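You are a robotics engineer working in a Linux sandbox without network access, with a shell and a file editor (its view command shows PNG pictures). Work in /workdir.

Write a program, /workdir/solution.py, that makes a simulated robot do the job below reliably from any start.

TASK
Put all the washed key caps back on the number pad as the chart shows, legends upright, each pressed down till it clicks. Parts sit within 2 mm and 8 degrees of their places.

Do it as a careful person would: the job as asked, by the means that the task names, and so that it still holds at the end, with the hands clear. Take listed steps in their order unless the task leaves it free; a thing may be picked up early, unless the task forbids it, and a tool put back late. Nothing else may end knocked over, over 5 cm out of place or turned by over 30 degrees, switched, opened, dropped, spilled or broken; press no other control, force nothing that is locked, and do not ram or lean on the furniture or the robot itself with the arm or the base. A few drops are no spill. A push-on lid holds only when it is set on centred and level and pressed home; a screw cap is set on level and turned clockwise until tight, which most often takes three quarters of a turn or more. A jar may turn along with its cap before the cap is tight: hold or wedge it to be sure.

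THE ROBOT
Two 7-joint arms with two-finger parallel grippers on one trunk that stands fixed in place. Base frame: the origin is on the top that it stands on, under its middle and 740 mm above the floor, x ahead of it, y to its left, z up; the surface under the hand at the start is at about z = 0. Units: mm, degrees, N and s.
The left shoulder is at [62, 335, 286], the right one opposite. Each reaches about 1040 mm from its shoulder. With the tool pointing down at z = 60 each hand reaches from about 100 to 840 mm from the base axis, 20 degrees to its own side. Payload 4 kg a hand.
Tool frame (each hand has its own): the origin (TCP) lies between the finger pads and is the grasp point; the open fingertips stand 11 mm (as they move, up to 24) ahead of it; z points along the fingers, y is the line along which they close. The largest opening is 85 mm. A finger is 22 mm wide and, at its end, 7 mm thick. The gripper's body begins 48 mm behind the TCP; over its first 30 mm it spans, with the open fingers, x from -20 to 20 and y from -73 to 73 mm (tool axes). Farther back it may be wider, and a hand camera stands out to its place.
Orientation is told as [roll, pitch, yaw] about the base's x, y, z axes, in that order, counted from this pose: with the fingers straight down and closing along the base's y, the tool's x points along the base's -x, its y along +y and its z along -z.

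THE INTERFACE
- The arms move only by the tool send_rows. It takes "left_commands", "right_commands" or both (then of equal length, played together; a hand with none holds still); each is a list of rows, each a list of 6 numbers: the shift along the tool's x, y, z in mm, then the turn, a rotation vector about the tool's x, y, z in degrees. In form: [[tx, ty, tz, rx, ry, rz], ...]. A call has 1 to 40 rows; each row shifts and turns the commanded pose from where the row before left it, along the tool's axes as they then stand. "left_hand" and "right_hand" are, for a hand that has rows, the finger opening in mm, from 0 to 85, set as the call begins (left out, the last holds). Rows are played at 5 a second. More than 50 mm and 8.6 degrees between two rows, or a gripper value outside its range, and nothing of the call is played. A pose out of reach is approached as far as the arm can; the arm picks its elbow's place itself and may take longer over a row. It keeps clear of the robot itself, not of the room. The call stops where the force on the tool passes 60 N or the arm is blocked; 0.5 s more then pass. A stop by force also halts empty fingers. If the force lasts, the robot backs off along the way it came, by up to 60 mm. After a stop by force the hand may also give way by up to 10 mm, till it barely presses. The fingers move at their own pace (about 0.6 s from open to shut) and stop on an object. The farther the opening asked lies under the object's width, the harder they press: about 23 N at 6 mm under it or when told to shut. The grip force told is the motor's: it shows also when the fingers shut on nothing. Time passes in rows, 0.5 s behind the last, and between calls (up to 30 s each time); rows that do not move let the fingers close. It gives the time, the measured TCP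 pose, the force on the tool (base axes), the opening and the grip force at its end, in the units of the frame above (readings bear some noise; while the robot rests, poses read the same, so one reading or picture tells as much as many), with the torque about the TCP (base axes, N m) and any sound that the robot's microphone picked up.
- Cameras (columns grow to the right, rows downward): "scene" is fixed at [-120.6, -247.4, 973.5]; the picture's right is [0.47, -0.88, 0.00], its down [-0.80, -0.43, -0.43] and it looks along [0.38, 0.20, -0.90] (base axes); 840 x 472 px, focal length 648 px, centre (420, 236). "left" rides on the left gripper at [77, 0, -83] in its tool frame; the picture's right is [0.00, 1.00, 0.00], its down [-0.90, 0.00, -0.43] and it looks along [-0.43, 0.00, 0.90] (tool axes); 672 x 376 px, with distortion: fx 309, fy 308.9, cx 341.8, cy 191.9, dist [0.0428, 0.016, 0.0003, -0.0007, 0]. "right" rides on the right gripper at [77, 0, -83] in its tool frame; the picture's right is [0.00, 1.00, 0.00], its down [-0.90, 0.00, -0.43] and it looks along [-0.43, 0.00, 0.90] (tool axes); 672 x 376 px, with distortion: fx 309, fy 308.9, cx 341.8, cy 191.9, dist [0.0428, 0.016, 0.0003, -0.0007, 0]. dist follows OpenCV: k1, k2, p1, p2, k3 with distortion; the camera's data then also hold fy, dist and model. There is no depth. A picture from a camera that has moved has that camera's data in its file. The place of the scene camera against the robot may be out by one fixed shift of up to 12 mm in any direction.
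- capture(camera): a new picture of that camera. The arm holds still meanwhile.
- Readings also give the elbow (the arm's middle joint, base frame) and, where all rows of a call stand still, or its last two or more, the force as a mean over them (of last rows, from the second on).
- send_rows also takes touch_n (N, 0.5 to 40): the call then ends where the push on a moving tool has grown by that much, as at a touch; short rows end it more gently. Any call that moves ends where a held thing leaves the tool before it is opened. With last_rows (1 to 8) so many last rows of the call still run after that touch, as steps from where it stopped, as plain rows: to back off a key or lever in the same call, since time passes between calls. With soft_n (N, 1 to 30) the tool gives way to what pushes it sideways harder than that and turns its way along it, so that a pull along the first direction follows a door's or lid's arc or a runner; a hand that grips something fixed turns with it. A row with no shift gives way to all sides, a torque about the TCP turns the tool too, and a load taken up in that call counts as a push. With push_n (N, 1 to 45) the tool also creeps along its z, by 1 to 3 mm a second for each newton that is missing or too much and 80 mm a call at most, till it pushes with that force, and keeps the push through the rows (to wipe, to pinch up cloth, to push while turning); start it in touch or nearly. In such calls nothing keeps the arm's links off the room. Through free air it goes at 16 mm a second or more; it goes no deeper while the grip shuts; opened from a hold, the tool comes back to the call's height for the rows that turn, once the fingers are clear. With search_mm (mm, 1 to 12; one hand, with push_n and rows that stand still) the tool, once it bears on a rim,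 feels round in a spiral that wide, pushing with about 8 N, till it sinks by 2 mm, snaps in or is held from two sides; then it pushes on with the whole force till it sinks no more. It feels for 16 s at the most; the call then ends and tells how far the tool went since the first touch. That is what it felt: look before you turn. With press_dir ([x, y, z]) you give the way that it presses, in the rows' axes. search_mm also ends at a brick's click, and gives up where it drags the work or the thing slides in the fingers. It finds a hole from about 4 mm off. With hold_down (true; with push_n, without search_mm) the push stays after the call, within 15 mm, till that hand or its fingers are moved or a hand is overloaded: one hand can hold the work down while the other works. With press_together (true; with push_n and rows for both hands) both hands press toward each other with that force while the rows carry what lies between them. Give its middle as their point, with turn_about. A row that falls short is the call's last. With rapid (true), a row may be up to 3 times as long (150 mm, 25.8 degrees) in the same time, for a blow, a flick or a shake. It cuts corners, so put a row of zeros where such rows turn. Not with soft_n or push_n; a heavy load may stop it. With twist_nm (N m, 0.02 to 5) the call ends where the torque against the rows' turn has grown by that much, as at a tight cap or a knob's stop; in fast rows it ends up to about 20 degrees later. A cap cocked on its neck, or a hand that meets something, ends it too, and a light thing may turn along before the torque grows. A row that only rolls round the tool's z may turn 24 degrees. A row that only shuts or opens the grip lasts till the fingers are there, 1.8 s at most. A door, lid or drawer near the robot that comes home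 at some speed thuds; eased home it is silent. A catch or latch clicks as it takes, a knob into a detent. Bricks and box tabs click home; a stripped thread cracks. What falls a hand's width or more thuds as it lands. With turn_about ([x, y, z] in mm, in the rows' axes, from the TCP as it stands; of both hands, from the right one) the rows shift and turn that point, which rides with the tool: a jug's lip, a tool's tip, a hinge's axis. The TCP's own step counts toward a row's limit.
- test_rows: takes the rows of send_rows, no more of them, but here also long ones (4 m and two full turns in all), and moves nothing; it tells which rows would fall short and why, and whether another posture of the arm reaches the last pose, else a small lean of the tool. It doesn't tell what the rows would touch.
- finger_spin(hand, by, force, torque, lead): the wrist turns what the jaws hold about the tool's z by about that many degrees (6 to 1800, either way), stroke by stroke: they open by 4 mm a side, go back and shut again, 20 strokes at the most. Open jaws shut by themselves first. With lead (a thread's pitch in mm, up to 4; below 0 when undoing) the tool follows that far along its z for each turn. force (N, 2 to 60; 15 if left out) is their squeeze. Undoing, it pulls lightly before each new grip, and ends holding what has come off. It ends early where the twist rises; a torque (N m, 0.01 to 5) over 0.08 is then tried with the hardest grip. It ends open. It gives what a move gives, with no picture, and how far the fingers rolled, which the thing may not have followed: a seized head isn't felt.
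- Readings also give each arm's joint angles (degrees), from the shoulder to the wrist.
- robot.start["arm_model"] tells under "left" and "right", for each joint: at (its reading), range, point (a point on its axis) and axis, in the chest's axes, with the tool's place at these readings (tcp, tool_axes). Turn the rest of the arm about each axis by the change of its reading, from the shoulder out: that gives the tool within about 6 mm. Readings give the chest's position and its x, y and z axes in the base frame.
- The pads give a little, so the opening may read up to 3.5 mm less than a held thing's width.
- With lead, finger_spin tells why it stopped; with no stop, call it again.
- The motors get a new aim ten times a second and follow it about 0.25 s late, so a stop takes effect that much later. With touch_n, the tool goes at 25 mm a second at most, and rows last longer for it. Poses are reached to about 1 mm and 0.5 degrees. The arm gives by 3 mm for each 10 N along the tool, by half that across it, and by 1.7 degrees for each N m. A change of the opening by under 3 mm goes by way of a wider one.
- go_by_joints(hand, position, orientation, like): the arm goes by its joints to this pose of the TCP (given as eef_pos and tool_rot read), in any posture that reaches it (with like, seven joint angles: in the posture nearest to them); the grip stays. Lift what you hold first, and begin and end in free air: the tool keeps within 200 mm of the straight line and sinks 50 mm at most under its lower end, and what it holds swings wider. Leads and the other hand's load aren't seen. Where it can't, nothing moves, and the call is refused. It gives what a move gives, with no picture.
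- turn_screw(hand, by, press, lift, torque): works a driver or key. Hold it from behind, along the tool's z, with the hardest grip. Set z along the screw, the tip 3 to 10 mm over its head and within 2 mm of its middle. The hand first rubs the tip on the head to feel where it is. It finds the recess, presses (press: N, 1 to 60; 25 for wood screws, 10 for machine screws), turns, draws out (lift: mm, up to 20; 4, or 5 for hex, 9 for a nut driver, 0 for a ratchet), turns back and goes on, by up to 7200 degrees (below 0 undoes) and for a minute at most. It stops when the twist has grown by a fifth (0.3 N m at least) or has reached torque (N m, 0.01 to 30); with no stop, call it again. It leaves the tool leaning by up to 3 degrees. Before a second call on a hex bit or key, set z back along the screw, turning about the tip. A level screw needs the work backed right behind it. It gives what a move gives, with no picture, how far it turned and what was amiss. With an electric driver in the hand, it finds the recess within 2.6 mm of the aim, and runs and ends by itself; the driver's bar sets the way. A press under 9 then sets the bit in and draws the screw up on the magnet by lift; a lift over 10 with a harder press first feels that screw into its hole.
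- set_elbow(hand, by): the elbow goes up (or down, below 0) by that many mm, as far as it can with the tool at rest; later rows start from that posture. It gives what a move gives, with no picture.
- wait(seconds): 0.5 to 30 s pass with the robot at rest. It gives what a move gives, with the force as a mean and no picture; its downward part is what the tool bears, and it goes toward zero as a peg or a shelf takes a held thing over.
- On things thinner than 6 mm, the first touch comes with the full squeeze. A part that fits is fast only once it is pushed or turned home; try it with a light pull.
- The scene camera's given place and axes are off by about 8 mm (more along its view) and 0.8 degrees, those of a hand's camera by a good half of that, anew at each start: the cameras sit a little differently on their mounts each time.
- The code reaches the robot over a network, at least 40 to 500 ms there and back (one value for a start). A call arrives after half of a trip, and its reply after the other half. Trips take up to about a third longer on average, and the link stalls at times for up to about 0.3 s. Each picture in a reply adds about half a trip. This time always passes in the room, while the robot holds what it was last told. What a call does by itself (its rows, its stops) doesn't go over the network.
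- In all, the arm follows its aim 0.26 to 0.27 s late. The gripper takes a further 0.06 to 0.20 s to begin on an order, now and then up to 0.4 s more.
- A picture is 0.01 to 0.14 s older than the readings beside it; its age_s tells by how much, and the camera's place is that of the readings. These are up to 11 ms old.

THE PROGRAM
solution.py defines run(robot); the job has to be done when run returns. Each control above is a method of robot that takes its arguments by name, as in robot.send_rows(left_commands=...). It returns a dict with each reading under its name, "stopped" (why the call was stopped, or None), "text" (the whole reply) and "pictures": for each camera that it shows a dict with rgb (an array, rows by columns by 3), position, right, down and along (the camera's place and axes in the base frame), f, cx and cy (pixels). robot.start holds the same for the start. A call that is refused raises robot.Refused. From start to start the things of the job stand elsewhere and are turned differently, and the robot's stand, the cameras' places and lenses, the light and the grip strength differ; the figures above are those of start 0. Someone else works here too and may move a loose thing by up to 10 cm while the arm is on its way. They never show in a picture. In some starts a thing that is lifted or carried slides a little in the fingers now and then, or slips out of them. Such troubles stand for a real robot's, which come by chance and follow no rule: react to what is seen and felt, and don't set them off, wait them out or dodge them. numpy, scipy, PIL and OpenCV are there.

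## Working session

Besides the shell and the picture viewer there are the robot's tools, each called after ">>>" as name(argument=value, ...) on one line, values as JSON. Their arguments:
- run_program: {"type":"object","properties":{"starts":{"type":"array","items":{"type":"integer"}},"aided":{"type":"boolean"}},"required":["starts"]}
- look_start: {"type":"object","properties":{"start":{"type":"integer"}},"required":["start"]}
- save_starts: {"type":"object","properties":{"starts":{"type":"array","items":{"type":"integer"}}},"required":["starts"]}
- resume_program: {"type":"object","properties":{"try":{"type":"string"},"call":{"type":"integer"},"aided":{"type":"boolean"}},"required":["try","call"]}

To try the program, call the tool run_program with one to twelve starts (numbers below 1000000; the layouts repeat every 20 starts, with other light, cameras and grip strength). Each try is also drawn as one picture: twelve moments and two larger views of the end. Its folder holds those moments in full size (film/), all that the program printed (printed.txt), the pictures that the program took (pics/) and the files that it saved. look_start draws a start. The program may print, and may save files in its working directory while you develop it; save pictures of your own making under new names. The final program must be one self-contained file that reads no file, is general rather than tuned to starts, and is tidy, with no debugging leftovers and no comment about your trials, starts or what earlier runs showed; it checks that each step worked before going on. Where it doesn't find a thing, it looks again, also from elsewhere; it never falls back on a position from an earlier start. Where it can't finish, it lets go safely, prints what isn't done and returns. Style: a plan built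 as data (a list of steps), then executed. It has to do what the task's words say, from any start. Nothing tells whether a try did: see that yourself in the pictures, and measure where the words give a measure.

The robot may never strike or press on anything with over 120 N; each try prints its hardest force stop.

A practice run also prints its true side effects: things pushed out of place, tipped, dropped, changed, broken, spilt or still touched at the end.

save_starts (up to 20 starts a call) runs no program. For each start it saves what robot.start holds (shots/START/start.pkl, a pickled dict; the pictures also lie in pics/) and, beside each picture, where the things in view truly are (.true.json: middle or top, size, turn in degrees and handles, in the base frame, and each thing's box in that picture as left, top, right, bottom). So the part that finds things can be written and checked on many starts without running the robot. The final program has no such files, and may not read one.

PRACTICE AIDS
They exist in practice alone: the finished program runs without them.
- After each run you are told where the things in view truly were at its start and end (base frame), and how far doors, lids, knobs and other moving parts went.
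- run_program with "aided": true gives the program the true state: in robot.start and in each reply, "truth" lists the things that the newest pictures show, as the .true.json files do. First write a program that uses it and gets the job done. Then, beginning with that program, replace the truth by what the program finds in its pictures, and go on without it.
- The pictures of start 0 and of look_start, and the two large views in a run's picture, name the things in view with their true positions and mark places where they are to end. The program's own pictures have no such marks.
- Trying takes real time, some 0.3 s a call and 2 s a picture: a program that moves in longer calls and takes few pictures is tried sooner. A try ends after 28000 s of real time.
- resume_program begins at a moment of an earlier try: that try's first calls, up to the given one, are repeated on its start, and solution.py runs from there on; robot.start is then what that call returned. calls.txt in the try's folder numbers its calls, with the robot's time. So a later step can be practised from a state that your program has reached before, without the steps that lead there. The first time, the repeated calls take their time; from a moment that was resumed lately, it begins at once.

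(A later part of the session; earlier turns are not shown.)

View /workdir/v/end030.png

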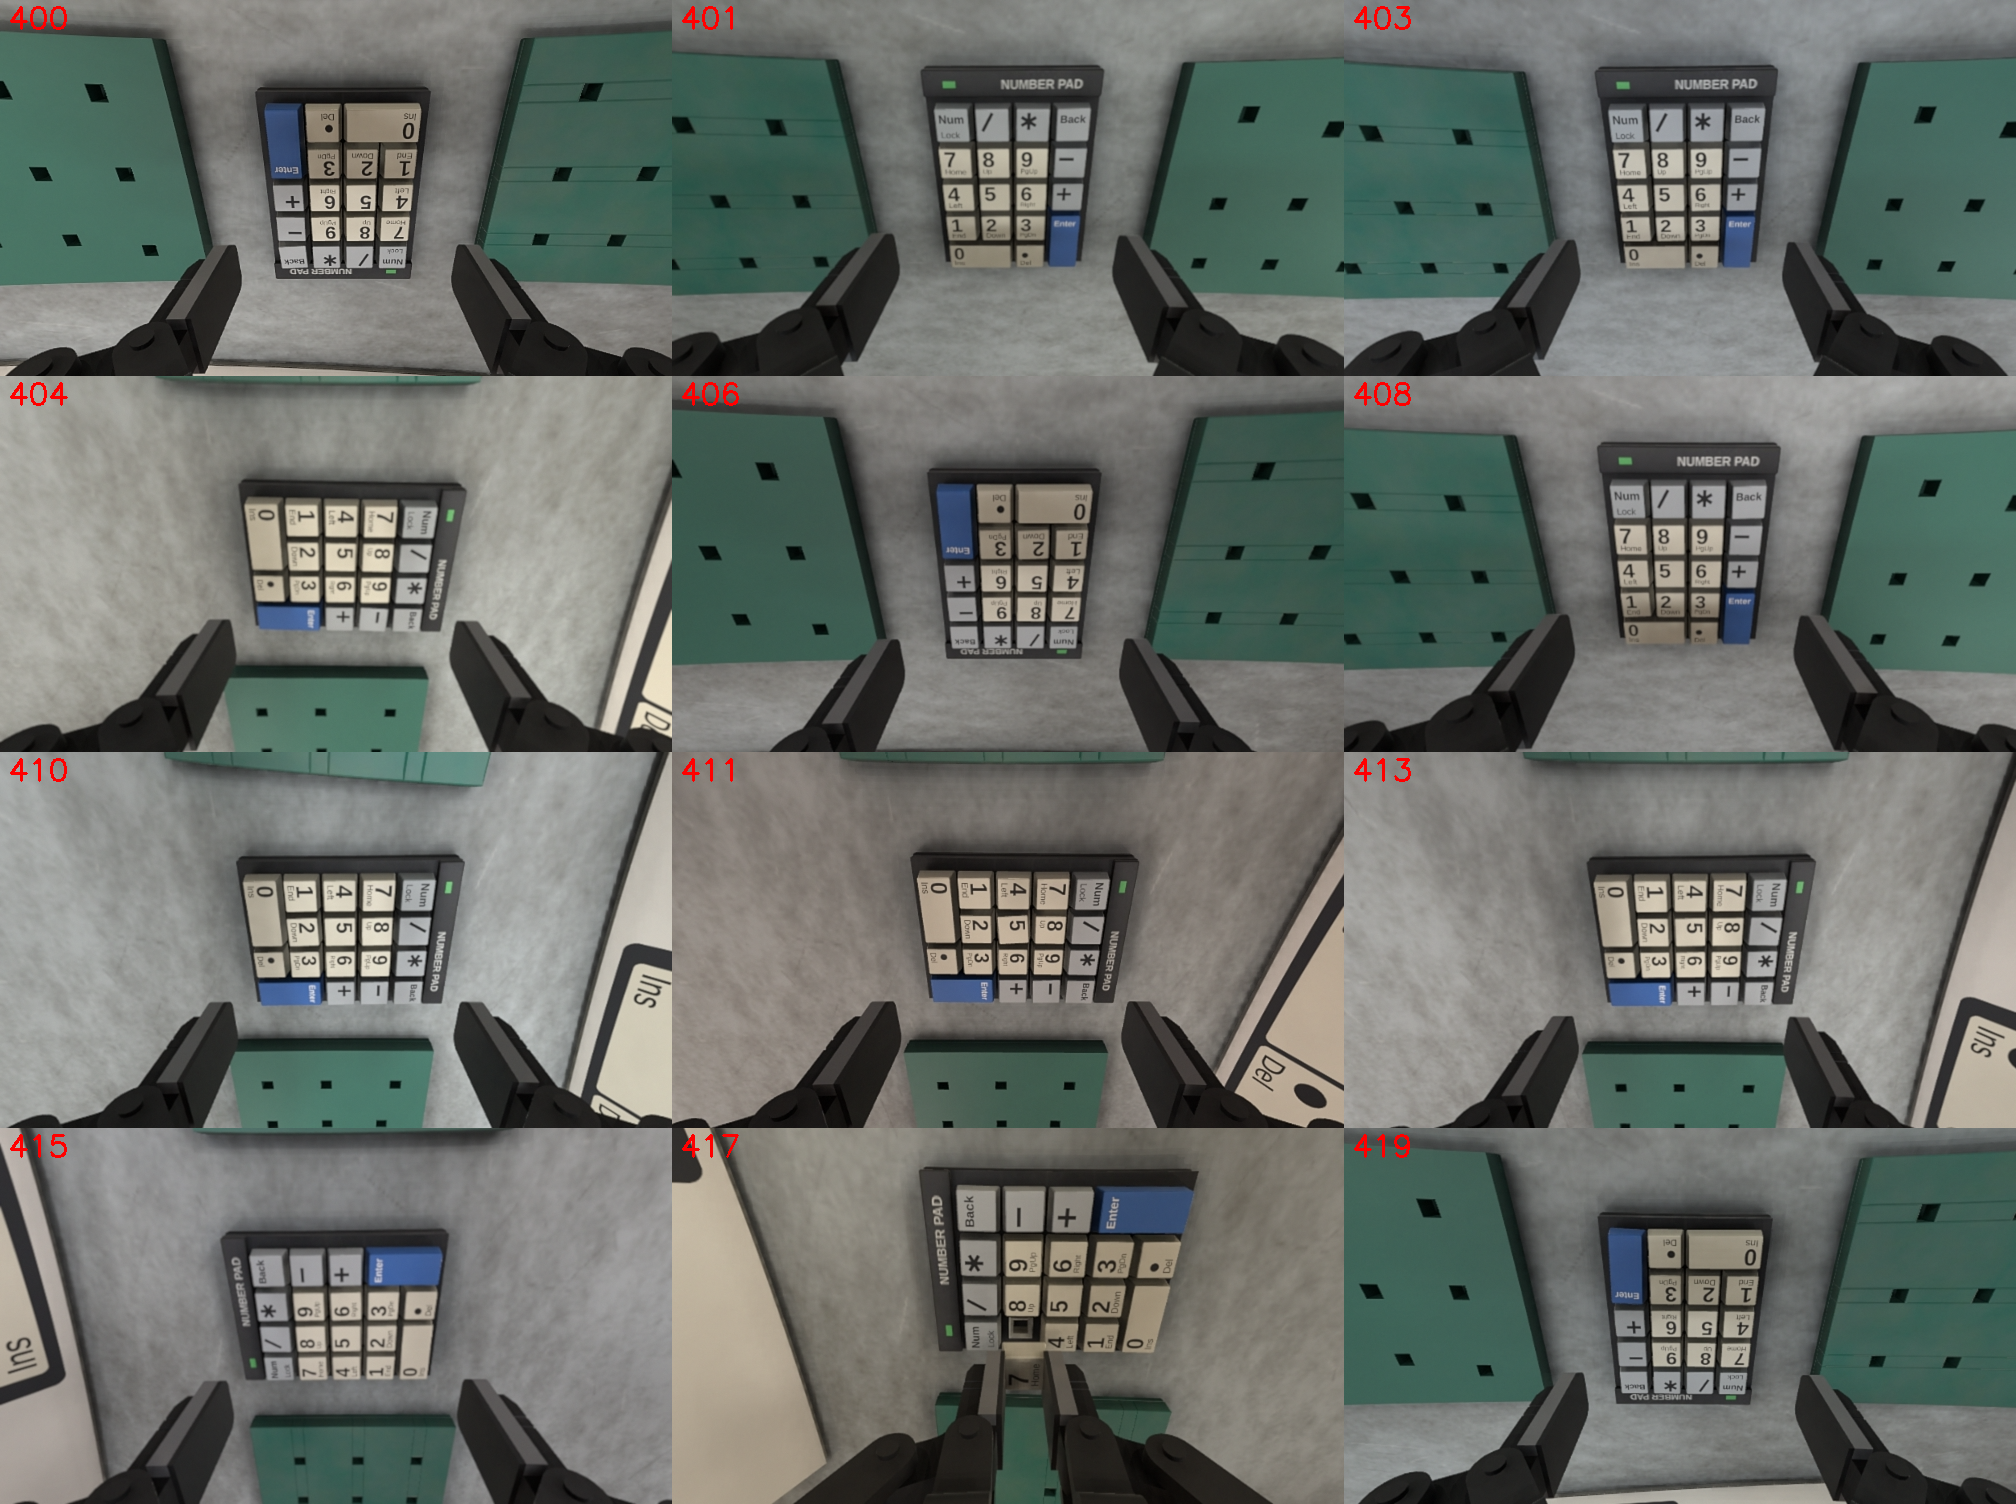

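>>> run_program(starts=[422,425,427,429,432,434,436,438,450,468,479,497])

```text
start 422: the program ran to its end; ended at 1473 s after 565 calls; force stops 0; side effects: none; picture: runs/031_start422/film.png
truly, at the start (base frame, mm): lock key cap middle [179.0, 74.0, 9.0], turned 151.0 degrees; slash key cap middle [411.0, -181.0, 9.0], turned -66.0 degrees; star key cap middle [404.0, 11.0, 9.0], turned 75.0 degrees; back key cap middle [404.0, 149.0, 9.0], turned -130.0 degrees; seven key cap middle [385.0, -128.0, 8.0], turned 105.0 degrees; eight key cap middle [408.0, 234.0, 9.0], turned -13.0 degrees; nine key cap middle [172.0, -15.0, 9.0], turned -92.0 degrees; minus key cap middle [185.0, 149.0, 9.0], turned 118.0 degrees; four key cap middle [162.0, 130.0, 9.0], turned -25.0 degrees; five key cap middle [311.0, -295.0, 9.0], turned -120.0 degrees; six key cap middle [149.0, 35.0, 9.0], turned -98.0 degrees; plus key cap middle [132.0, -286.0, 9.0], turned 130.0 degrees; one key cap middle [135.0, -84.0, 9.0], turned 27.0 degrees; two key cap middle [117.0, 195.0, 9.0], turned -126.0 degrees; three key cap middle [247.0, -282.0, 9.0], turned 162.0 degrees; enter key cap middle [191.0, -65.0, 9.0], turned -48.0 degrees
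truly, at the end (base frame, mm): lock key cap middle [337.0, 19.0, 17.0], turned -89.0 degrees; slash key cap middle [338.0, 0.0, 17.0], turned -89.0 degrees; star key cap middle [338.0, -19.0, 17.0], turned -89.0 degrees; back key cap middle [338.0, -38.0, 17.0], turned -89.0 degrees; seven key cap middle [318.0, 19.0, 17.0], turned -89.0 degrees; eight key cap middle [319.0, 0.0, 17.0], turned -89.0 degrees; nine key cap middle [319.0, -19.0, 17.0], turned -89.0 degrees; minus key cap middle [319.0, -38.0, 17.0], turned -90.0 degrees; four key cap middle [299.0, 18.0, 17.0], turned -89.0 degrees; five key cap middle [300.0, -1.0, 17.0], turned -89.0 degrees; six key cap middle [300.0, -20.0, 17.0], turned -89.0 degrees; plus key cap middle [300.0, -39.0, 17.0], turned -89.0 degrees; one key cap middle [280.0, 18.0, 17.0], turned -89.0 degrees; two key cap middle [281.0, -1.0, 17.0], turned -89.0 degrees; three key cap middle [281.0, -20.0, 17.0], turned -89.0 degrees; enter key cap middle [272.0, -39.0, 17.0], turned -89.0 degrees
8 is on.
2 is on.
Back is on.
- is on.
0 is on.
4 is on.
Num Lock is on.
6 is on.
Del is on.
* is on.
9 is on.
Enter is on.
1 is on.
7 is on.
/ is on.
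3 is on.
+ is on.
5 is on.
All caps are on the pad.

start 425: the program ran to its end; ended at 1537 s after 661 calls; force stops 0; side effects: none; picture: runs/031_start425/film.png
truly, at the start (base frame, mm): lock key cap middle [221.0, 166.0, 9.0], turned 31.0 degrees; slash key cap middle [204.0, -402.0, 9.0], turned 107.0 degrees; star key cap middle [305.0, -179.0, 9.0], turned 140.0 degrees; back key cap middle [420.0, 52.0, 9.0], turned -34.0 degrees; seven key cap middle [418.0, 0.0, 9.0], turned -152.0 degrees; eight key cap middle [173.0, -242.0, 9.0], turned -123.0 degrees; nine key cap middle [116.0, -152.0, 9.0], turned -116.0 degrees; minus key cap middle [184.0, -198.0, 9.0], turned -171.0 degrees; four key cap middle [199.0, -62.0, 9.0], turned -176.0 degrees; five key cap middle [410.0, -386.0, 9.0], turned 137.0 degrees; six key cap middle [140.0, -12.0, 9.0], turned -172.0 degrees; plus key cap middle [254.0, -396.0, 9.0], turned -45.0 degrees; one key cap middle [251.0, -179.0, 9.0], turned 178.0 degrees; two key cap middle [165.0, 102.0, 9.0], turned 167.0 degrees; three key cap middle [393.0, -126.0, 9.0], turned 91.0 degrees; enter key cap middle [159.0, -299.0, 9.0], turned -42.0 degrees
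truly, at the end (base frame, mm): lock key cap middle [339.0, -83.0, 17.0], turned -90.0 degrees; slash key cap middle [339.0, -102.0, 17.0], turned -89.0 degrees; star key cap middle [340.0, -121.0, 17.0], turned -89.0 degrees; back key cap middle [340.0, -140.0, 17.0], turned -88.0 degrees; seven key cap middle [320.0, -83.0, 17.0], turned -89.0 degrees; eight key cap middle [320.0, -102.0, 17.0], turned -89.0 degrees; nine key cap middle [321.0, -121.0, 17.0], turned -89.0 degrees; minus key cap middle [321.0, -140.0, 17.0], turned -89.0 degrees; four key cap middle [301.0, -83.0, 17.0], turned -90.0 degrees; five key cap middle [301.0, -102.0, 17.0], turned -89.0 degrees; six key cap middle [301.0, -121.0, 17.0], turned -90.0 degrees; plus key cap middle [302.0, -140.0, 17.0], turned -89.0 degrees; one key cap middle [282.0, -84.0, 17.0], turned -89.0 degrees; two key cap middle [282.0, -103.0, 17.0], turned -89.0 degrees; three key cap middle [282.0, -122.0, 17.0], turned -90.0 degrees; enter key cap middle [273.0, -141.0, 17.0], turned -89.0 degrees
Num Lock is on.
Back is on.
Del is on.
7 is on.
6 is on.
4 is on.
0 is on.
3 is on.
Trouble in the step insert: the cap slipped out of the fingers.
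These seats don't look right: 8
9 is on.
* is on.
1 is on.
8 is on.
Enter is on.
5 is on.
+ is on.
/ is on.
2 is on.
- is on.
All caps are on the pad.

start 427: the program ran to its end; ended at 1560 s after 612 calls; force stops 0; side effects: none; picture: runs/031_start427/film.png
truly, at the start (base frame, mm): lock key cap middle [167.0, 103.0, 9.0], turned -32.0 degrees; slash key cap middle [128.0, -212.0, 9.0], turned 60.0 degrees; star key cap middle [95.0, -108.0, 9.0], turned -100.0 degrees; back key cap middle [397.0, 119.0, 9.0], turned 153.0 degrees; seven key cap middle [138.0, 31.0, 9.0], turned 99.0 degrees; eight key cap middle [157.0, 148.0, 9.0], turned 106.0 degrees; nine key cap middle [403.0, -69.0, 9.0], turned -179.0 degrees; minus key cap middle [175.0, 59.0, 9.0], turned -87.0 degrees; five key cap middle [237.0, -84.0, 9.0], turned 119.0 degrees; six key cap middle [163.0, -26.0, 9.0], turned -70.0 degrees; plus key cap middle [406.0, -184.0, 9.0], turned 12.0 degrees; one key cap middle [355.0, -330.0, 9.0], turned 126.0 degrees; two key cap middle [406.0, 1.0, 9.0], turned 113.0 degrees; three key cap middle [186.0, -253.0, 9.0], turned 161.0 degrees; enter key cap middle [385.0, -236.0, 9.0], turned -125.0 degrees; zero key cap middle [357.0, 239.0, 9.0], turned 80.0 degrees
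truly, at the end (base frame, mm): lock key cap middle [336.0, 18.0, 17.0], turned -92.0 degrees; slash key cap middle [336.0, -1.0, 17.0], turned -91.0 degrees; star key cap middle [335.0, -20.0, 17.0], turned -93.0 degrees; back key cap middle [335.0, -39.0, 17.0], turned -92.0 degrees; seven key cap middle [317.0, 19.0, 17.0], turned -92.0 degrees; eight key cap middle [317.0, 0.0, 17.0], turned -93.0 degrees; nine key cap middle [316.0, -19.0, 17.0], turned -92.0 degrees; minus key cap middle [315.0, -38.0, 17.0], turned -91.0 degrees; four key cap middle [298.0, 19.0, 17.0], turned -92.0 degrees; five key cap middle [298.0, 0.0, 17.0], turned -92.0 degrees; six key cap middle [297.0, -19.0, 17.0], turned -92.0 degrees; plus key cap middle [296.0, -38.0, 17.0], turned -92.0 degrees; one key cap middle [279.0, 20.0, 17.0], turned -92.0 degrees; two key cap middle [279.0, 1.0, 17.0], turned -92.0 degrees; three key cap middle [278.0, -18.0, 17.0], turned -91.0 degrees; enter key cap middle [268.0, -37.0, 17.0], turned -92.0 degrees
0 is on.
Del is on.
8 is on.
Back is on.
Num Lock is on.
- is on.
7 is on.
2 is on.
6 is on.
4 is on.
9 is on.
5 is on.
* is on.
+ is on.
/ is on.
Enter is on.
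3 is on.
Trouble in the step insert: the right arm stopped on its way (stopped (right hand): the held thing left the tool; the commanded pose is now the measured one).
1 is on.
All caps are on the pad.

start 429: the program ran to its end; ended at 2051 s after 800 calls; force stops 0; side effects: none; picture: runs/031_start429/film.png
truly, at the start (base frame, mm): lock key cap middle [183.0, 135.0, 9.0], turned 115.0 degrees; slash key cap middle [404.0, -128.0, 9.0], turned -123.0 degrees; star key cap middle [354.0, -270.0, 9.0], turned -78.0 degrees; back key cap middle [230.0, 263.0, 9.0], turned 180.0 degrees; seven key cap middle [275.0, -319.0, 9.0], turned 66.0 degrees; eight key cap middle [142.0, -10.0, 9.0], turned 58.0 degrees; nine key cap middle [431.0, -57.0, 9.0], turned 103.0 degrees; minus key cap middle [272.0, 270.0, 9.0], turned -29.0 degrees; four key cap middle [372.0, 84.0, 14.0], turned 42.0 degrees; five key cap middle [286.0, -68.0, 9.0], turned -10.0 degrees; six key cap middle [434.0, 2.0, 9.0], turned -33.0 degrees; plus key cap middle [477.0, -307.0, 9.0], turned 109.0 degrees; one key cap middle [98.0, -143.0, 9.0], turned 143.0 degrees; two key cap middle [205.0, 10.0, 9.0], turned 63.0 degrees; three key cap middle [183.0, 77.0, 9.0], turned -39.0 degrees; enter key cap middle [157.0, -263.0, 9.0], turned 70.0 degrees
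truly, at the end (base frame, mm): lock key cap middle [340.0, 19.0, 17.0], turned -88.0 degrees; slash key cap middle [340.0, 0.0, 17.0], turned -90.0 degrees; star key cap middle [341.0, -19.0, 17.0], turned -92.0 degrees; back key cap middle [341.0, -38.0, 17.0], turned -90.0 degrees; seven key cap middle [321.0, 19.0, 17.0], turned -89.0 degrees; eight key cap middle [321.0, 0.0, 17.0], turned -89.0 degrees; nine key cap middle [321.0, -19.0, 17.0], turned -89.0 degrees; minus key cap middle [322.0, -38.0, 17.0], turned -89.0 degrees; four key cap middle [302.0, 19.0, 17.0], turned -89.0 degrees; five key cap middle [302.0, 0.0, 17.0], turned -89.0 degrees; six key cap middle [302.0, -19.0, 17.0], turned -89.0 degrees; plus key cap middle [303.0, -39.0, 17.0], turned -89.0 degrees; one key cap middle [283.0, 18.0, 17.0], turned -89.0 degrees; two key cap middle [283.0, -1.0, 17.0], turned -89.0 degrees; three key cap middle [283.0, -20.0, 17.0], turned -89.0 degrees; enter key cap middle [274.0, -39.0, 17.0], turned -88.0 degrees
Back is on.
0 is on.
Num Lock is on.
3 is on.
Trouble in the step insert: the right arm stopped on its way (stopped (right hand): the held thing left the tool; the commanded pose is now the measured one).
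Del is on.
6 is on.
8 is on.
9 is on.
2 is on.
5 is on.
/ is on.
1 is on.
Enter is on.
* is on.
Trouble in the step insert: the cap sits badly in the fingers.
These seats don't look right: -
+ is on.
7 is on.
4 is on.
- is on.
All caps are on the pad.

start 432: the program ran to its end; ended at 1668 s after 671 calls; force stops 0; side effects: none; picture: runs/031_start432/film.png
truly, at the start (base frame, mm): lock key cap middle [360.0, 162.0, 9.0], turned -127.0 degrees; slash key cap middle [198.0, -73.0, 9.0], turned -58.0 degrees; star key cap middle [404.0, -65.0, 9.0], turned 73.0 degrees; back key cap middle [254.0, 158.0, 9.0], turned -164.0 degrees; seven key cap middle [133.0, -88.0, 9.0], turned 169.0 degrees; eight key cap middle [386.0, 74.0, 9.0], turned -126.0 degrees; nine key cap middle [168.0, -32.0, 9.0], turned 95.0 degrees; minus key cap middle [152.0, -226.0, 9.0], turned 163.0 degrees; four key cap middle [410.0, -241.0, 9.0], turned 16.0 degrees; five key cap middle [170.0, -287.0, 9.0], turned -126.0 degrees; six key cap middle [105.0, 175.0, 9.0], turned -38.0 degrees; plus key cap middle [212.0, -128.0, 9.0], turned 153.0 degrees; one key cap middle [347.0, -371.0, 9.0], turned 97.0 degrees; two key cap middle [404.0, -128.0, 9.0], turned 158.0 degrees; three key cap middle [254.0, -437.0, 9.0], turned -133.0 degrees; enter key cap middle [422.0, -381.0, 9.0], turned 107.0 degrees
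truly, at the end (base frame, mm): lock key cap middle [341.0, -81.0, 17.0], turned -91.0 degrees; slash key cap middle [340.0, -100.0, 17.0], turned -91.0 degrees; star key cap middle [340.0, -119.0, 17.0], turned -91.0 degrees; back key cap middle [340.0, -138.0, 17.0], turned -90.0 degrees; seven key cap middle [321.0, -81.0, 17.0], turned -91.0 degrees; eight key cap middle [321.0, -100.0, 17.0], turned -90.0 degrees; nine key cap middle [321.0, -119.0, 17.0], turned -91.0 degrees; minus key cap middle [321.0, -138.0, 17.0], turned -90.0 degrees; four key cap middle [302.0, -80.0, 17.0], turned -90.0 degrees; five key cap middle [302.0, -99.0, 17.0], turned -90.0 degrees; six key cap middle [302.0, -119.0, 17.0], turned -90.0 degrees; plus key cap middle [302.0, -138.0, 17.0], turned -91.0 degrees; one key cap middle [283.0, -80.0, 17.0], turned -90.0 degrees; two key cap middle [283.0, -99.0, 17.0], turned -91.0 degrees; three key cap middle [283.0, -118.0, 17.0], turned -90.0 degrees; enter key cap middle [273.0, -137.0, 17.0], turned -90.0 degrees
6 is on.
Num Lock is on.
Back is on.
0 is on.
8 is on.
9 is on.
* is on.
/ is on.
7 is on.
2 is on.
+ is on.
- is on.
4 is on.
5 is on.
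Trouble in the step insert: the cap isn't where it was.
Trouble in the step insert: the cap isn't where it was.
Trouble in the step insert: the cap isn't where it was.
Enter is on.
1 is on.
3 is on.
Del is on.
All caps are on the pad.

start 434: the program ran to its end; ended at 7439 s after 2614 calls; force stops 0; side effects: none; picture: runs/031_start434/film.png
truly, at the start (base frame, mm): lock key cap middle [210.0, -14.0, 9.0], turned 84.0 degrees; slash key cap middle [225.0, -332.0, 9.0], turned 163.0 degrees; star key cap middle [197.0, 87.0, 9.0], turned 177.0 degrees; back key cap middle [403.0, 161.0, 9.0], turned 98.0 degrees; seven key cap middle [165.0, 33.0, 9.0], turned 89.0 degrees; eight key cap middle [121.0, 234.0, 9.0], turned 142.0 degrees; nine key cap middle [171.0, 140.0, 9.0], turned -161.0 degrees; minus key cap middle [394.0, 28.0, 9.0], turned 99.0 degrees; four key cap middle [94.0, 97.0, 9.0], turned 173.0 degrees; five key cap middle [322.0, -324.0, 9.0], turned 78.0 degrees; six key cap middle [333.0, 71.0, 14.0], turned 59.0 degrees; plus key cap middle [131.0, -115.0, 9.0], turned -88.0 degrees; one key cap middle [404.0, -205.0, 9.0], turned 90.0 degrees; two key cap middle [338.0, 270.0, 9.0], turned -4.0 degrees; three key cap middle [117.0, -163.0, 9.0], turned -161.0 degrees; enter key cap middle [164.0, -75.0, 9.0], turned -74.0 degrees
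truly, at the end (base frame, mm): lock key cap middle [340.0, 18.0, 17.0], turned -91.0 degrees; slash key cap middle [339.0, -1.0, 17.0], turned -91.0 degrees; star key cap middle [339.0, -20.0, 17.0], turned -91.0 degrees; back key cap middle [339.0, -39.0, 17.0], turned -90.0 degrees; seven key cap middle [321.0, 18.0, 17.0], turned -90.0 degrees; eight key cap middle [320.0, -1.0, 17.0], turned -91.0 degrees; nine key cap middle [320.0, -20.0, 17.0], turned -90.0 degrees; minus key cap middle [320.0, -39.0, 17.0], turned -90.0 degrees; four key cap middle [301.0, 18.0, 17.0], turned -91.0 degrees; five key cap middle [339.0, -402.0, 8.0], turned 93.0 degrees; six key cap middle [301.0, -20.0, 17.0], turned -91.0 degrees; plus key cap middle [301.0, -39.0, 17.0], turned -91.0 degrees; one key cap middle [282.0, 19.0, 17.0], turned -91.0 degrees; two key cap middle [282.0, 0.0, 17.0], turned -90.0 degrees; three key cap middle [282.0, -19.0, 17.0], turned -90.0 degrees; enter key cap middle [272.0, -38.0, 17.0], turned -90.0 degrees
2 is on.
8 is on.
Back is on.
9 is on.
Trouble in the step insert: the right arm stopped on its way (stopped (right hand): the held thing left the tool; the commanded pose is now the measured one).
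6 is on.
0 is on.
7 is on.
- is on.
Num Lock is on.
Enter is on.
Del is on.
+ is on.
3 is on.
1 is on.
Trouble in the step insert: the right arm stopped on its way (stopped (right hand): the held thing left the tool; the commanded pose is now the measured one).
/ is on.
* is on.
Trouble in the step pick: the cap isn't where it was.
Trying another view: the left arm finds no free way.
Trying another view: the left arm finds no free way.
4 is on.
Trouble in the step pick: the cap isn't where it was.
Trouble in the step pick: the cap isn't where it was.
Trouble in the step pick: the cap isn't where it was.
Trouble in the step pick: the cap isn't where it was.
Trouble in the step pick: the cap isn't where it was.
Trouble in the step pick: the cap isn't where it was.
Trouble in the step pick: the cap isn't where it was.
Trouble in the step examine: no camera gets a view.
Trouble in the step examine: no camera gets a view.
Trouble in the step examine: no camera gets a view.
Trouble in the step examine: no camera gets a view.
Trouble in the step examine: no camera gets a view.
Trouble in the step examine: no camera gets a view.
Trouble in the step examine: no camera gets a view.
Trouble in the step examine: no camera gets a view.
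Trouble in the step examine: no camera gets a view.
Trouble in the step examine: no camera gets a view.
Trouble in the step examine: no camera gets a view.
Trouble in the step examine: no camera gets a view.
Trouble in the step examine: no camera gets a view.
Trouble in the step examine: no camera gets a view.
Trouble in the step examine: no camera gets a view.
Trouble in the step examine: no camera gets a view.
Trouble in the step examine: no camera gets a view.
Trouble in the step pick: the cap isn't where it was.
Trouble in the step pick: the cap isn't where it was.
Trouble in the step pick: the cap isn't where it was.
Trouble in the step pick: the cap isn't where it was.
Trouble in the step pick: the cap isn't where it was.
Trouble in the step pick: the cap isn't where it was.
Trouble in the step pick: the cap isn't where it was.
Trouble in the step pick: the cap isn't where it was.
Trouble in the step examine: no camera gets a view.
Trouble in the step pick: the cap isn't where it was.
Not on the pad: 5

start 436: the program ran to its end; ended at 1719 s after 657 calls; force stops 0; side effects: none; picture: runs/031_start436/film.png
truly, at the start (base frame, mm): lock key cap middle [396.0, 21.0, 9.0], turned 163.0 degrees; slash key cap middle [271.0, -288.0, 9.0], turned 62.0 degrees; star key cap middle [383.0, -308.0, 9.0], turned -80.0 degrees; back key cap middle [307.0, 270.0, 9.0], turned -154.0 degrees; seven key cap middle [429.0, -155.0, 9.0], turned -5.0 degrees; eight key cap middle [187.0, -44.0, 9.0], turned -38.0 degrees; nine key cap middle [415.0, -64.0, 9.0], turned 24.0 degrees; minus key cap middle [450.0, 180.0, 9.0], turned 165.0 degrees; four key cap middle [182.0, 200.0, 9.0], turned -20.0 degrees; five key cap middle [377.0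, -349.0, 9.0], turned 6.0 degrees; six key cap middle [170.0, 260.0, 9.0], turned 27.0 degrees; plus key cap middle [113.0, 14.0, 9.0], turned 23.0 degrees; one key cap middle [200.0, -87.0, 9.0], turned -3.0 degrees; two key cap middle [417.0, 100.0, 9.0], turned -99.0 degrees; three key cap middle [135.0, -65.0, 9.0], turned 13.0 degrees; enter key cap middle [217.0, -178.0, 10.0], turned -104.0 degrees
truly, at the end (base frame, mm): lock key cap middle [341.0, 22.0, 17.0], turned -91.0 degrees; slash key cap middle [341.0, 3.0, 17.0], turned -91.0 degrees; star key cap middle [341.0, -16.0, 17.0], turned -91.0 degrees; back key cap middle [340.0, -35.0, 17.0], turned -93.0 degrees; seven key cap middle [322.0, 22.0, 17.0], turned -91.0 degrees; eight key cap middle [322.0, 3.0, 17.0], turned -91.0 degrees; nine key cap middle [322.0, -16.0, 17.0], turned -91.0 degrees; minus key cap middle [321.0, -35.0, 17.0], turned -91.0 degrees; four key cap middle [303.0, 22.0, 17.0], turned -90.0 degrees; five key cap middle [303.0, 3.0, 17.0], turned -91.0 degrees; six key cap middle [303.0, -16.0, 17.0], turned -91.0 degrees; plus key cap middle [302.0, -35.0, 17.0], turned -91.0 degrees; one key cap middle [284.0, 23.0, 17.0], turned -91.0 degrees; two key cap middle [284.0, 4.0, 17.0], turned -91.0 degrees; three key cap middle [283.0, -15.0, 17.0], turned -90.0 degrees; enter key cap middle [274.0, -34.0, 17.0], turned -91.0 degrees
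Back is on.
6 is on.
Trouble in the step insert: the right arm stopped on its way (stopped (right hand): the held thing left the tool; the commanded pose is now the measured one).
- is on.
2 is on.
0 is on.
Num Lock is on.
+ is on.
8 is on.
3 is on.
9 is on.
Trouble in the step pick: the fingers didn't close on the cap.
7 is on.
Enter is on.
Del is on.
/ is on.
* is on.
5 is on.
These seats don't look right: 4
4 is on.
1 is on.
All caps are on the pad.

start 438: the program ran to its end; ended at 1413 s after 506 calls; force stops 0; side effects: none; picture: runs/031_start438/film.png
truly, at the start (base frame, mm): lock key cap middle [155.0, 63.0, 9.0], turned -153.0 degrees; slash key cap middle [409.0, -230.0, 9.0], turned 84.0 degrees; star key cap middle [236.0, -325.0, 9.0], turned 76.0 degrees; back key cap middle [199.0, 158.0, 9.0], turned 78.0 degrees; seven key cap middle [130.0, -83.0, 9.0], turned 130.0 degrees; eight key cap middle [201.0, -38.0, 9.0], turned -96.0 degrees; nine key cap middle [239.0, -288.0, 9.0], turned -171.0 degrees; minus key cap middle [417.0, -26.0, 9.0], turned -19.0 degrees; four key cap middle [204.0, 37.0, 9.0], turned 78.0 degrees; five key cap middle [399.0, -136.0, 9.0], turned 57.0 degrees; six key cap middle [288.0, 268.0, 9.0], turned 104.0 degrees; plus key cap middle [131.0, -157.0, 9.0], turned -101.0 degrees; one key cap middle [403.0, 23.0, 9.0], turned -137.0 degrees; two key cap middle [104.0, 25.0, 9.0], turned -8.0 degrees; three key cap middle [296.0, -338.0, 9.0], turned 39.0 degrees; enter key cap middle [142.0, -30.0, 9.0], turned -51.0 degrees
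truly, at the end (base frame, mm): lock key cap middle [339.0, 18.0, 17.0], turned -92.0 degrees; slash key cap middle [338.0, -1.0, 17.0], turned -92.0 degrees; star key cap middle [338.0, -20.0, 17.0], turned -93.0 degrees; back key cap middle [337.0, -39.0, 17.0], turned -91.0 degrees; seven key cap middle [320.0, 18.0, 17.0], turned -92.0 degrees; eight key cap middle [319.0, -1.0, 17.0], turned -92.0 degrees; nine key cap middle [319.0, -20.0, 17.0], turned -92.0 degrees; minus key cap middle [318.0, -39.0, 17.0], turned -91.0 degrees; four key cap middle [300.0, 19.0, 17.0], turned -92.0 degrees; five key cap middle [300.0, 0.0, 17.0], turned -91.0 degrees; six key cap middle [300.0, -19.0, 17.0], turned -91.0 degrees; plus key cap middle [299.0, -38.0, 17.0], turned -91.0 degrees; one key cap middle [281.0, 19.0, 17.0], turned -92.0 degrees; two key cap middle [281.0, 0.0, 17.0], turned -91.0 degrees; three key cap middle [280.0, -19.0, 17.0], turned -91.0 degrees; enter key cap middle [270.0, -38.0, 17.0], turned -91.0 degrees
6 is on.
0 is on.
Back is on.
Del is on.
Num Lock is on.
4 is on.
2 is on.
1 is on.
Enter is on.
- is on.
8 is on.
7 is on.
5 is on.
+ is on.
/ is on.
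9 is on.
* is on.
3 is on.
All caps are on the pad.

start 450: the program ran to its end; ended at 1852 s after 661 calls; force stops 0; side effects: none; picture: runs/031_start450/film.png
truly, at the start (base frame, mm): lock key cap middle [193.0, 157.0, 9.0], turned 67.0 degrees; slash key cap middle [91.0, -227.0, 9.0], turned 73.0 degrees; star key cap middle [211.0, -103.0, 9.0], turned 146.0 degrees; back key cap middle [341.0, 215.0, 9.0], turned 70.0 degrees; seven key cap middle [388.0, -347.0, 9.0], turned -104.0 degrees; eight key cap middle [242.0, 211.0, 9.0], turned 30.0 degrees; nine key cap middle [182.0, 30.0, 9.0], turned -77.0 degrees; minus key cap middle [409.0, 97.0, 9.0], turned -40.0 degrees; four key cap middle [161.0, -59.0, 9.0], turned -147.0 degrees; five key cap middle [168.0, -213.0, 9.0], turned 170.0 degrees; six key cap middle [493.0, 172.0, 9.0], turned -171.0 degrees; plus key cap middle [411.0, -175.0, 9.0], turned 171.0 degrees; one key cap middle [314.0, -331.0, 9.0], turned -80.0 degrees; two key cap middle [269.0, -4.0, 9.0], turned 80.0 degrees; three key cap middle [404.0, -298.0, 9.0], turned 86.0 degrees; enter key cap middle [111.0, -58.0, 9.0], turned -31.0 degrees
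truly, at the end (base frame, mm): lock key cap middle [338.0, -35.0, 17.0], turned -91.0 degrees; slash key cap middle [337.0, -54.0, 17.0], turned -90.0 degrees; star key cap middle [337.0, -73.0, 17.0], turned -91.0 degrees; back key cap middle [337.0, -92.0, 17.0], turned -90.0 degrees; seven key cap middle [318.0, -35.0, 17.0], turned -90.0 degrees; eight key cap middle [318.0, -54.0, 17.0], turned -90.0 degrees; nine key cap middle [318.0, -73.0, 17.0], turned -91.0 degrees; minus key cap middle [318.0, -92.0, 17.0], turned -90.0 degrees; four key cap middle [299.0, -35.0, 17.0], turned -90.0 degrees; five key cap middle [299.0, -54.0, 17.0], turned -91.0 degrees; six key cap middle [299.0, -73.0, 17.0], turned -90.0 degrees; plus key cap middle [299.0, -92.0, 17.0], turned -90.0 degrees; one key cap middle [280.0, -34.0, 17.0], turned -90.0 degrees; two key cap middle [280.0, -53.0, 17.0], turned -91.0 degrees; three key cap middle [280.0, -72.0, 17.0], turned -91.0 degrees; enter key cap middle [270.0, -91.0, 17.0], turned -90.0 degrees
8 is on.
6 is on.
Num Lock is on.
0 is on.
- is on.
9 is on.
2 is on.
Del is on.
Enter is on.
4 is on.
* is on.
+ is on.
5 is on.
/ is on.
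3 is on.
1 is on.
7 is on.
Back is on.
All caps are on the pad.

start 468: the program ran to its end; ended at 1651 s after 654 calls; force stops 0; side effects: none; picture: runs/031_start468/film.png
truly, at the start (base frame, mm): lock key cap middle [350.0, 36.0, 9.0], turned 122.0 degrees; star key cap middle [362.0, -356.0, 9.0], turned -158.0 degrees; back key cap middle [71.0, 72.0, 9.0], turned -17.0 degrees; seven key cap middle [182.0, -421.0, 9.0], turned 166.0 degrees; eight key cap middle [301.0, 109.0, 9.0], turned 67.0 degrees; nine key cap middle [90.0, -161.0, 9.0], turned -161.0 degrees; minus key cap middle [358.0, -177.0, 9.0], turned -17.0 degrees; four key cap middle [141.0, 75.0, 9.0], turned -8.0 degrees; five key cap middle [119.0, -106.0, 9.0], turned -169.0 degrees; six key cap middle [350.0, -100.0, 9.0], turned 93.0 degrees; plus key cap middle [133.0, -184.0, 9.0], turned -55.0 degrees; one key cap middle [374.0, -280.0, 9.0], turned -123.0 degrees; two key cap middle [63.0, -49.0, 9.0], turned 147.0 degrees; three key cap middle [295.0, -427.0, 9.0], turned -2.0 degrees; zero key cap middle [191.0, 108.0, 9.0], turned -62.0 degrees; point key cap middle [366.0, -221.0, 9.0], turned 48.0 degrees
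truly, at the end (base frame, mm): lock key cap middle [289.0, -133.0, 17.0], turned -89.0 degrees; slash key cap middle [290.0, -152.0, 17.0], turned -88.0 degrees; star key cap middle [290.0, -171.0, 17.0], turned -88.0 degrees; back key cap middle [291.0, -190.0, 17.0], turned -89.0 degrees; seven key cap middle [270.0, -134.0, 17.0], turned -88.0 degrees; eight key cap middle [271.0, -153.0, 17.0], turned -89.0 degrees; nine key cap middle [271.0, -172.0, 17.0], turned -89.0 degrees; minus key cap middle [272.0, -191.0, 17.0], turned -89.0 degrees; four key cap middle [251.0, -134.0, 17.0], turned -89.0 degrees; five key cap middle [252.0, -153.0, 17.0], turned -88.0 degrees; six key cap middle [252.0, -172.0, 17.0], turned -88.0 degrees; plus key cap middle [253.0, -191.0, 17.0], turned -89.0 degrees; one key cap middle [232.0, -134.0, 17.0], turned -86.0 degrees; two key cap middle [233.0, -153.0, 17.0], turned -89.0 degrees; three key cap middle [233.0, -173.0, 17.0], turned -88.0 degrees; enter key cap middle [224.0, -192.0, 17.0], turned -87.0 degrees
8 is on.
0 is on.
4 is on.
Back is on.
Num Lock is on.
6 is on.
5 is on.
9 is on.
- is on.
Del is on.
1 is on.
* is on.
7 is on.
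3 is on.
Enter is on.
/ is on.
+ is on.
2 is on.
All caps are on the pad.

start 479: the program ran to its end; ended at 5566 s after 1940 calls; force stops 0; side effects: none; picture: runs/031_start479/film.png
truly, at the start (base frame, mm): lock key cap middle [410.0, -296.0, 9.0], turned 94.0 degrees; slash key cap middle [185.0, 4.0, 9.0], turned -23.0 degrees; star key cap middle [401.0, -142.0, 9.0], turned 167.0 degrees; back key cap middle [416.0, 94.0, 9.0], turned 58.0 degrees; seven key cap middle [273.0, -450.0, 9.0], turned -175.0 degrees; eight key cap middle [211.0, -137.0, 9.0], turned 172.0 degrees; nine key cap middle [418.0, -198.0, 9.0], turned -12.0 degrees; minus key cap middle [159.0, 103.0, 9.0], turned 149.0 degrees; four key cap middle [310.0, 116.0, 9.0], turned -97.0 degrees; five key cap middle [390.0, -280.0, 9.0], turned 107.0 degrees; six key cap middle [392.0, -35.0, 9.0], turned 109.0 degrees; plus key cap middle [301.0, -222.0, 9.0], turned 17.0 degrees; one key cap middle [316.0, -454.0, 9.0], turned -138.0 degrees; two key cap middle [355.0, 112.0, 9.0], turned 140.0 degrees; enter key cap middle [146.0, -275.0, 9.0], turned -172.0 degrees; zero key cap middle [115.0, -200.0, 9.0], turned -13.0 degrees
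truly, at the end (base frame, mm): lock key cap middle [338.0, -131.0, 17.0], turned -90.0 degrees; slash key cap middle [338.0, -150.0, 17.0], turned -89.0 degrees; star key cap middle [338.0, -170.0, 17.0], turned -89.0 degrees; back key cap middle [339.0, -189.0, 17.0], turned -89.0 degrees; seven key cap middle [319.0, -132.0, 17.0], turned -89.0 degrees; eight key cap middle [319.0, -151.0, 17.0], turned -89.0 degrees; nine key cap middle [319.0, -170.0, 17.0], turned -90.0 degrees; minus key cap middle [319.0, -189.0, 17.0], turned -90.0 degrees; four key cap middle [300.0, -132.0, 17.0], turned -90.0 degrees; five key cap middle [300.0, -151.0, 17.0], turned -89.0 degrees; six key cap middle [300.0, -170.0, 17.0], turned -90.0 degrees; plus key cap middle [300.0, -189.0, 17.0], turned -90.0 degrees; one key cap middle [281.0, -132.0, 17.0], turned -90.0 degrees; two key cap middle [281.0, -151.0, 17.0], turned -90.0 degrees; three key cap middle [281.0, -170.0, 17.0], turned -90.0 degrees; enter key cap middle [104.0, -311.0, 9.0], turned -171.0 degrees
4 is on.
2 is on.
- is on.
Back is on.
/ is on.
6 is on.
8 is on.
* is on.
0 is on.
9 is on.
Del is on.
+ is on.
Trouble in the step pick: the fingers didn't close on the cap.
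Trouble in the step pick: the fingers met something on their way down.
5 is on.
3 is on.
7 is on.
1 is on.
Num Lock is on.
Trouble in the step examine: no camera gets a view.
Trouble in the step examine: no camera gets a view.
Trouble in the step examine: no camera gets a view.
Trouble in the step examine: no camera gets a view.
Trouble in the step examine: no camera gets a view.
Trouble in the step examine: no camera gets a view.
Trouble in the step examine: no camera gets a view.
Trouble in the step examine: no camera gets a view.
Trouble in the step examine: no camera gets a view.
Trouble in the step examine: no camera gets a view.
Trouble in the step examine: no camera gets a view.
Trouble in the step examine: no camera gets a view.
Not on the pad: Enter

start 497: the program ran to its end; ended at 2472 s after 933 calls; force stops 0; side effects: none; picture: runs/031_start497/film.png
truly, at the start (base frame, mm): lock key cap middle [114.0, 28.0, 9.0], turned 154.0 degrees; slash key cap middle [217.0, -139.0, 9.0], turned -53.0 degrees; star key cap middle [283.0, -412.0, 9.0], turned -150.0 degrees; back key cap middle [433.0, 63.0, 9.0], turned -140.0 degrees; seven key cap middle [417.0, -139.0, 9.0], turned -11.0 degrees; eight key cap middle [147.0, -59.0, 9.0], turned -61.0 degrees; nine key cap middle [150.0, -394.0, 9.0], turned 117.0 degrees; minus key cap middle [147.0, -103.0, 9.0], turned -134.0 degrees; four key cap middle [143.0, 114.0, 9.0], turned 7.0 degrees; five key cap middle [397.0, -90.0, 9.0], turned -64.0 degrees; six key cap middle [170.0, 24.0, 9.0], turned -8.0 degrees; plus key cap middle [225.0, -431.0, 9.0], turned -176.0 degrees; one key cap middle [187.0, -64.0, 9.0], turned -154.0 degrees; two key cap middle [433.0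, 137.0, 9.0], turned 43.0 degrees; three key cap middle [372.0, -306.0, 14.0], turned 137.0 degrees; enter key cap middle [93.0, -237.0, 9.0], turned 131.0 degrees
truly, at the end (base frame, mm): lock key cap middle [337.0, -81.0, 17.0], turned -89.0 degrees; slash key cap middle [337.0, -100.0, 17.0], turned -89.0 degrees; star key cap middle [337.0, -119.0, 17.0], turned -89.0 degrees; back key cap middle [337.0, -138.0, 17.0], turned -89.0 degrees; seven key cap middle [318.0, -81.0, 17.0], turned -88.0 degrees; eight key cap middle [318.0, -100.0, 17.0], turned -90.0 degrees; nine key cap middle [318.0, -119.0, 17.0], turned -90.0 degrees; minus key cap middle [318.0, -138.0, 17.0], turned -89.0 degrees; four key cap middle [299.0, -81.0, 17.0], turned -89.0 degrees; five key cap middle [299.0, -100.0, 17.0], turned -89.0 degrees; six key cap middle [299.0, -119.0, 17.0], turned -89.0 degrees; plus key cap middle [299.0, -138.0, 17.0], turned -89.0 degrees; one key cap middle [280.0, -81.0, 17.0], turned -89.0 degrees; two key cap middle [280.0, -100.0, 17.0], turned -89.0 degrees; three key cap middle [280.0, -119.0, 17.0], turned -89.0 degrees; enter key cap middle [271.0, -139.0, 17.0], turned -89.0 degrees
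Trouble in the step pick: the right arm stopped on its way (stopped in row 3 (right hand): the held thing left the tool; the commanded pose is now the measured one).
2 is on.
4 is on.
Back is on.
Num Lock is on.
6 is on.
0 is on.
Trouble in the step insert: the right arm stopped on its way (stopped (right hand): the held thing left the tool; the commanded pose is now the measured one).
8 is on.
5 is on.
- is on.
/ is on.
Enter is on.
Trouble in the step insert: the right arm stopped on its way (stopped (right hand): the held thing left the tool; the commanded pose is now the measured one).
Trouble in the step lay: the cap slipped out of the fingers.
* is on.
+ is on.
1 is on.
3 is on.
9 is on.
7 is on.
Trouble in the step insert: the right arm stopped on its way (stopped (right hand): the held thing left the tool; the commanded pose is now the measured one).
Del is on.
All caps are on the pad.
```

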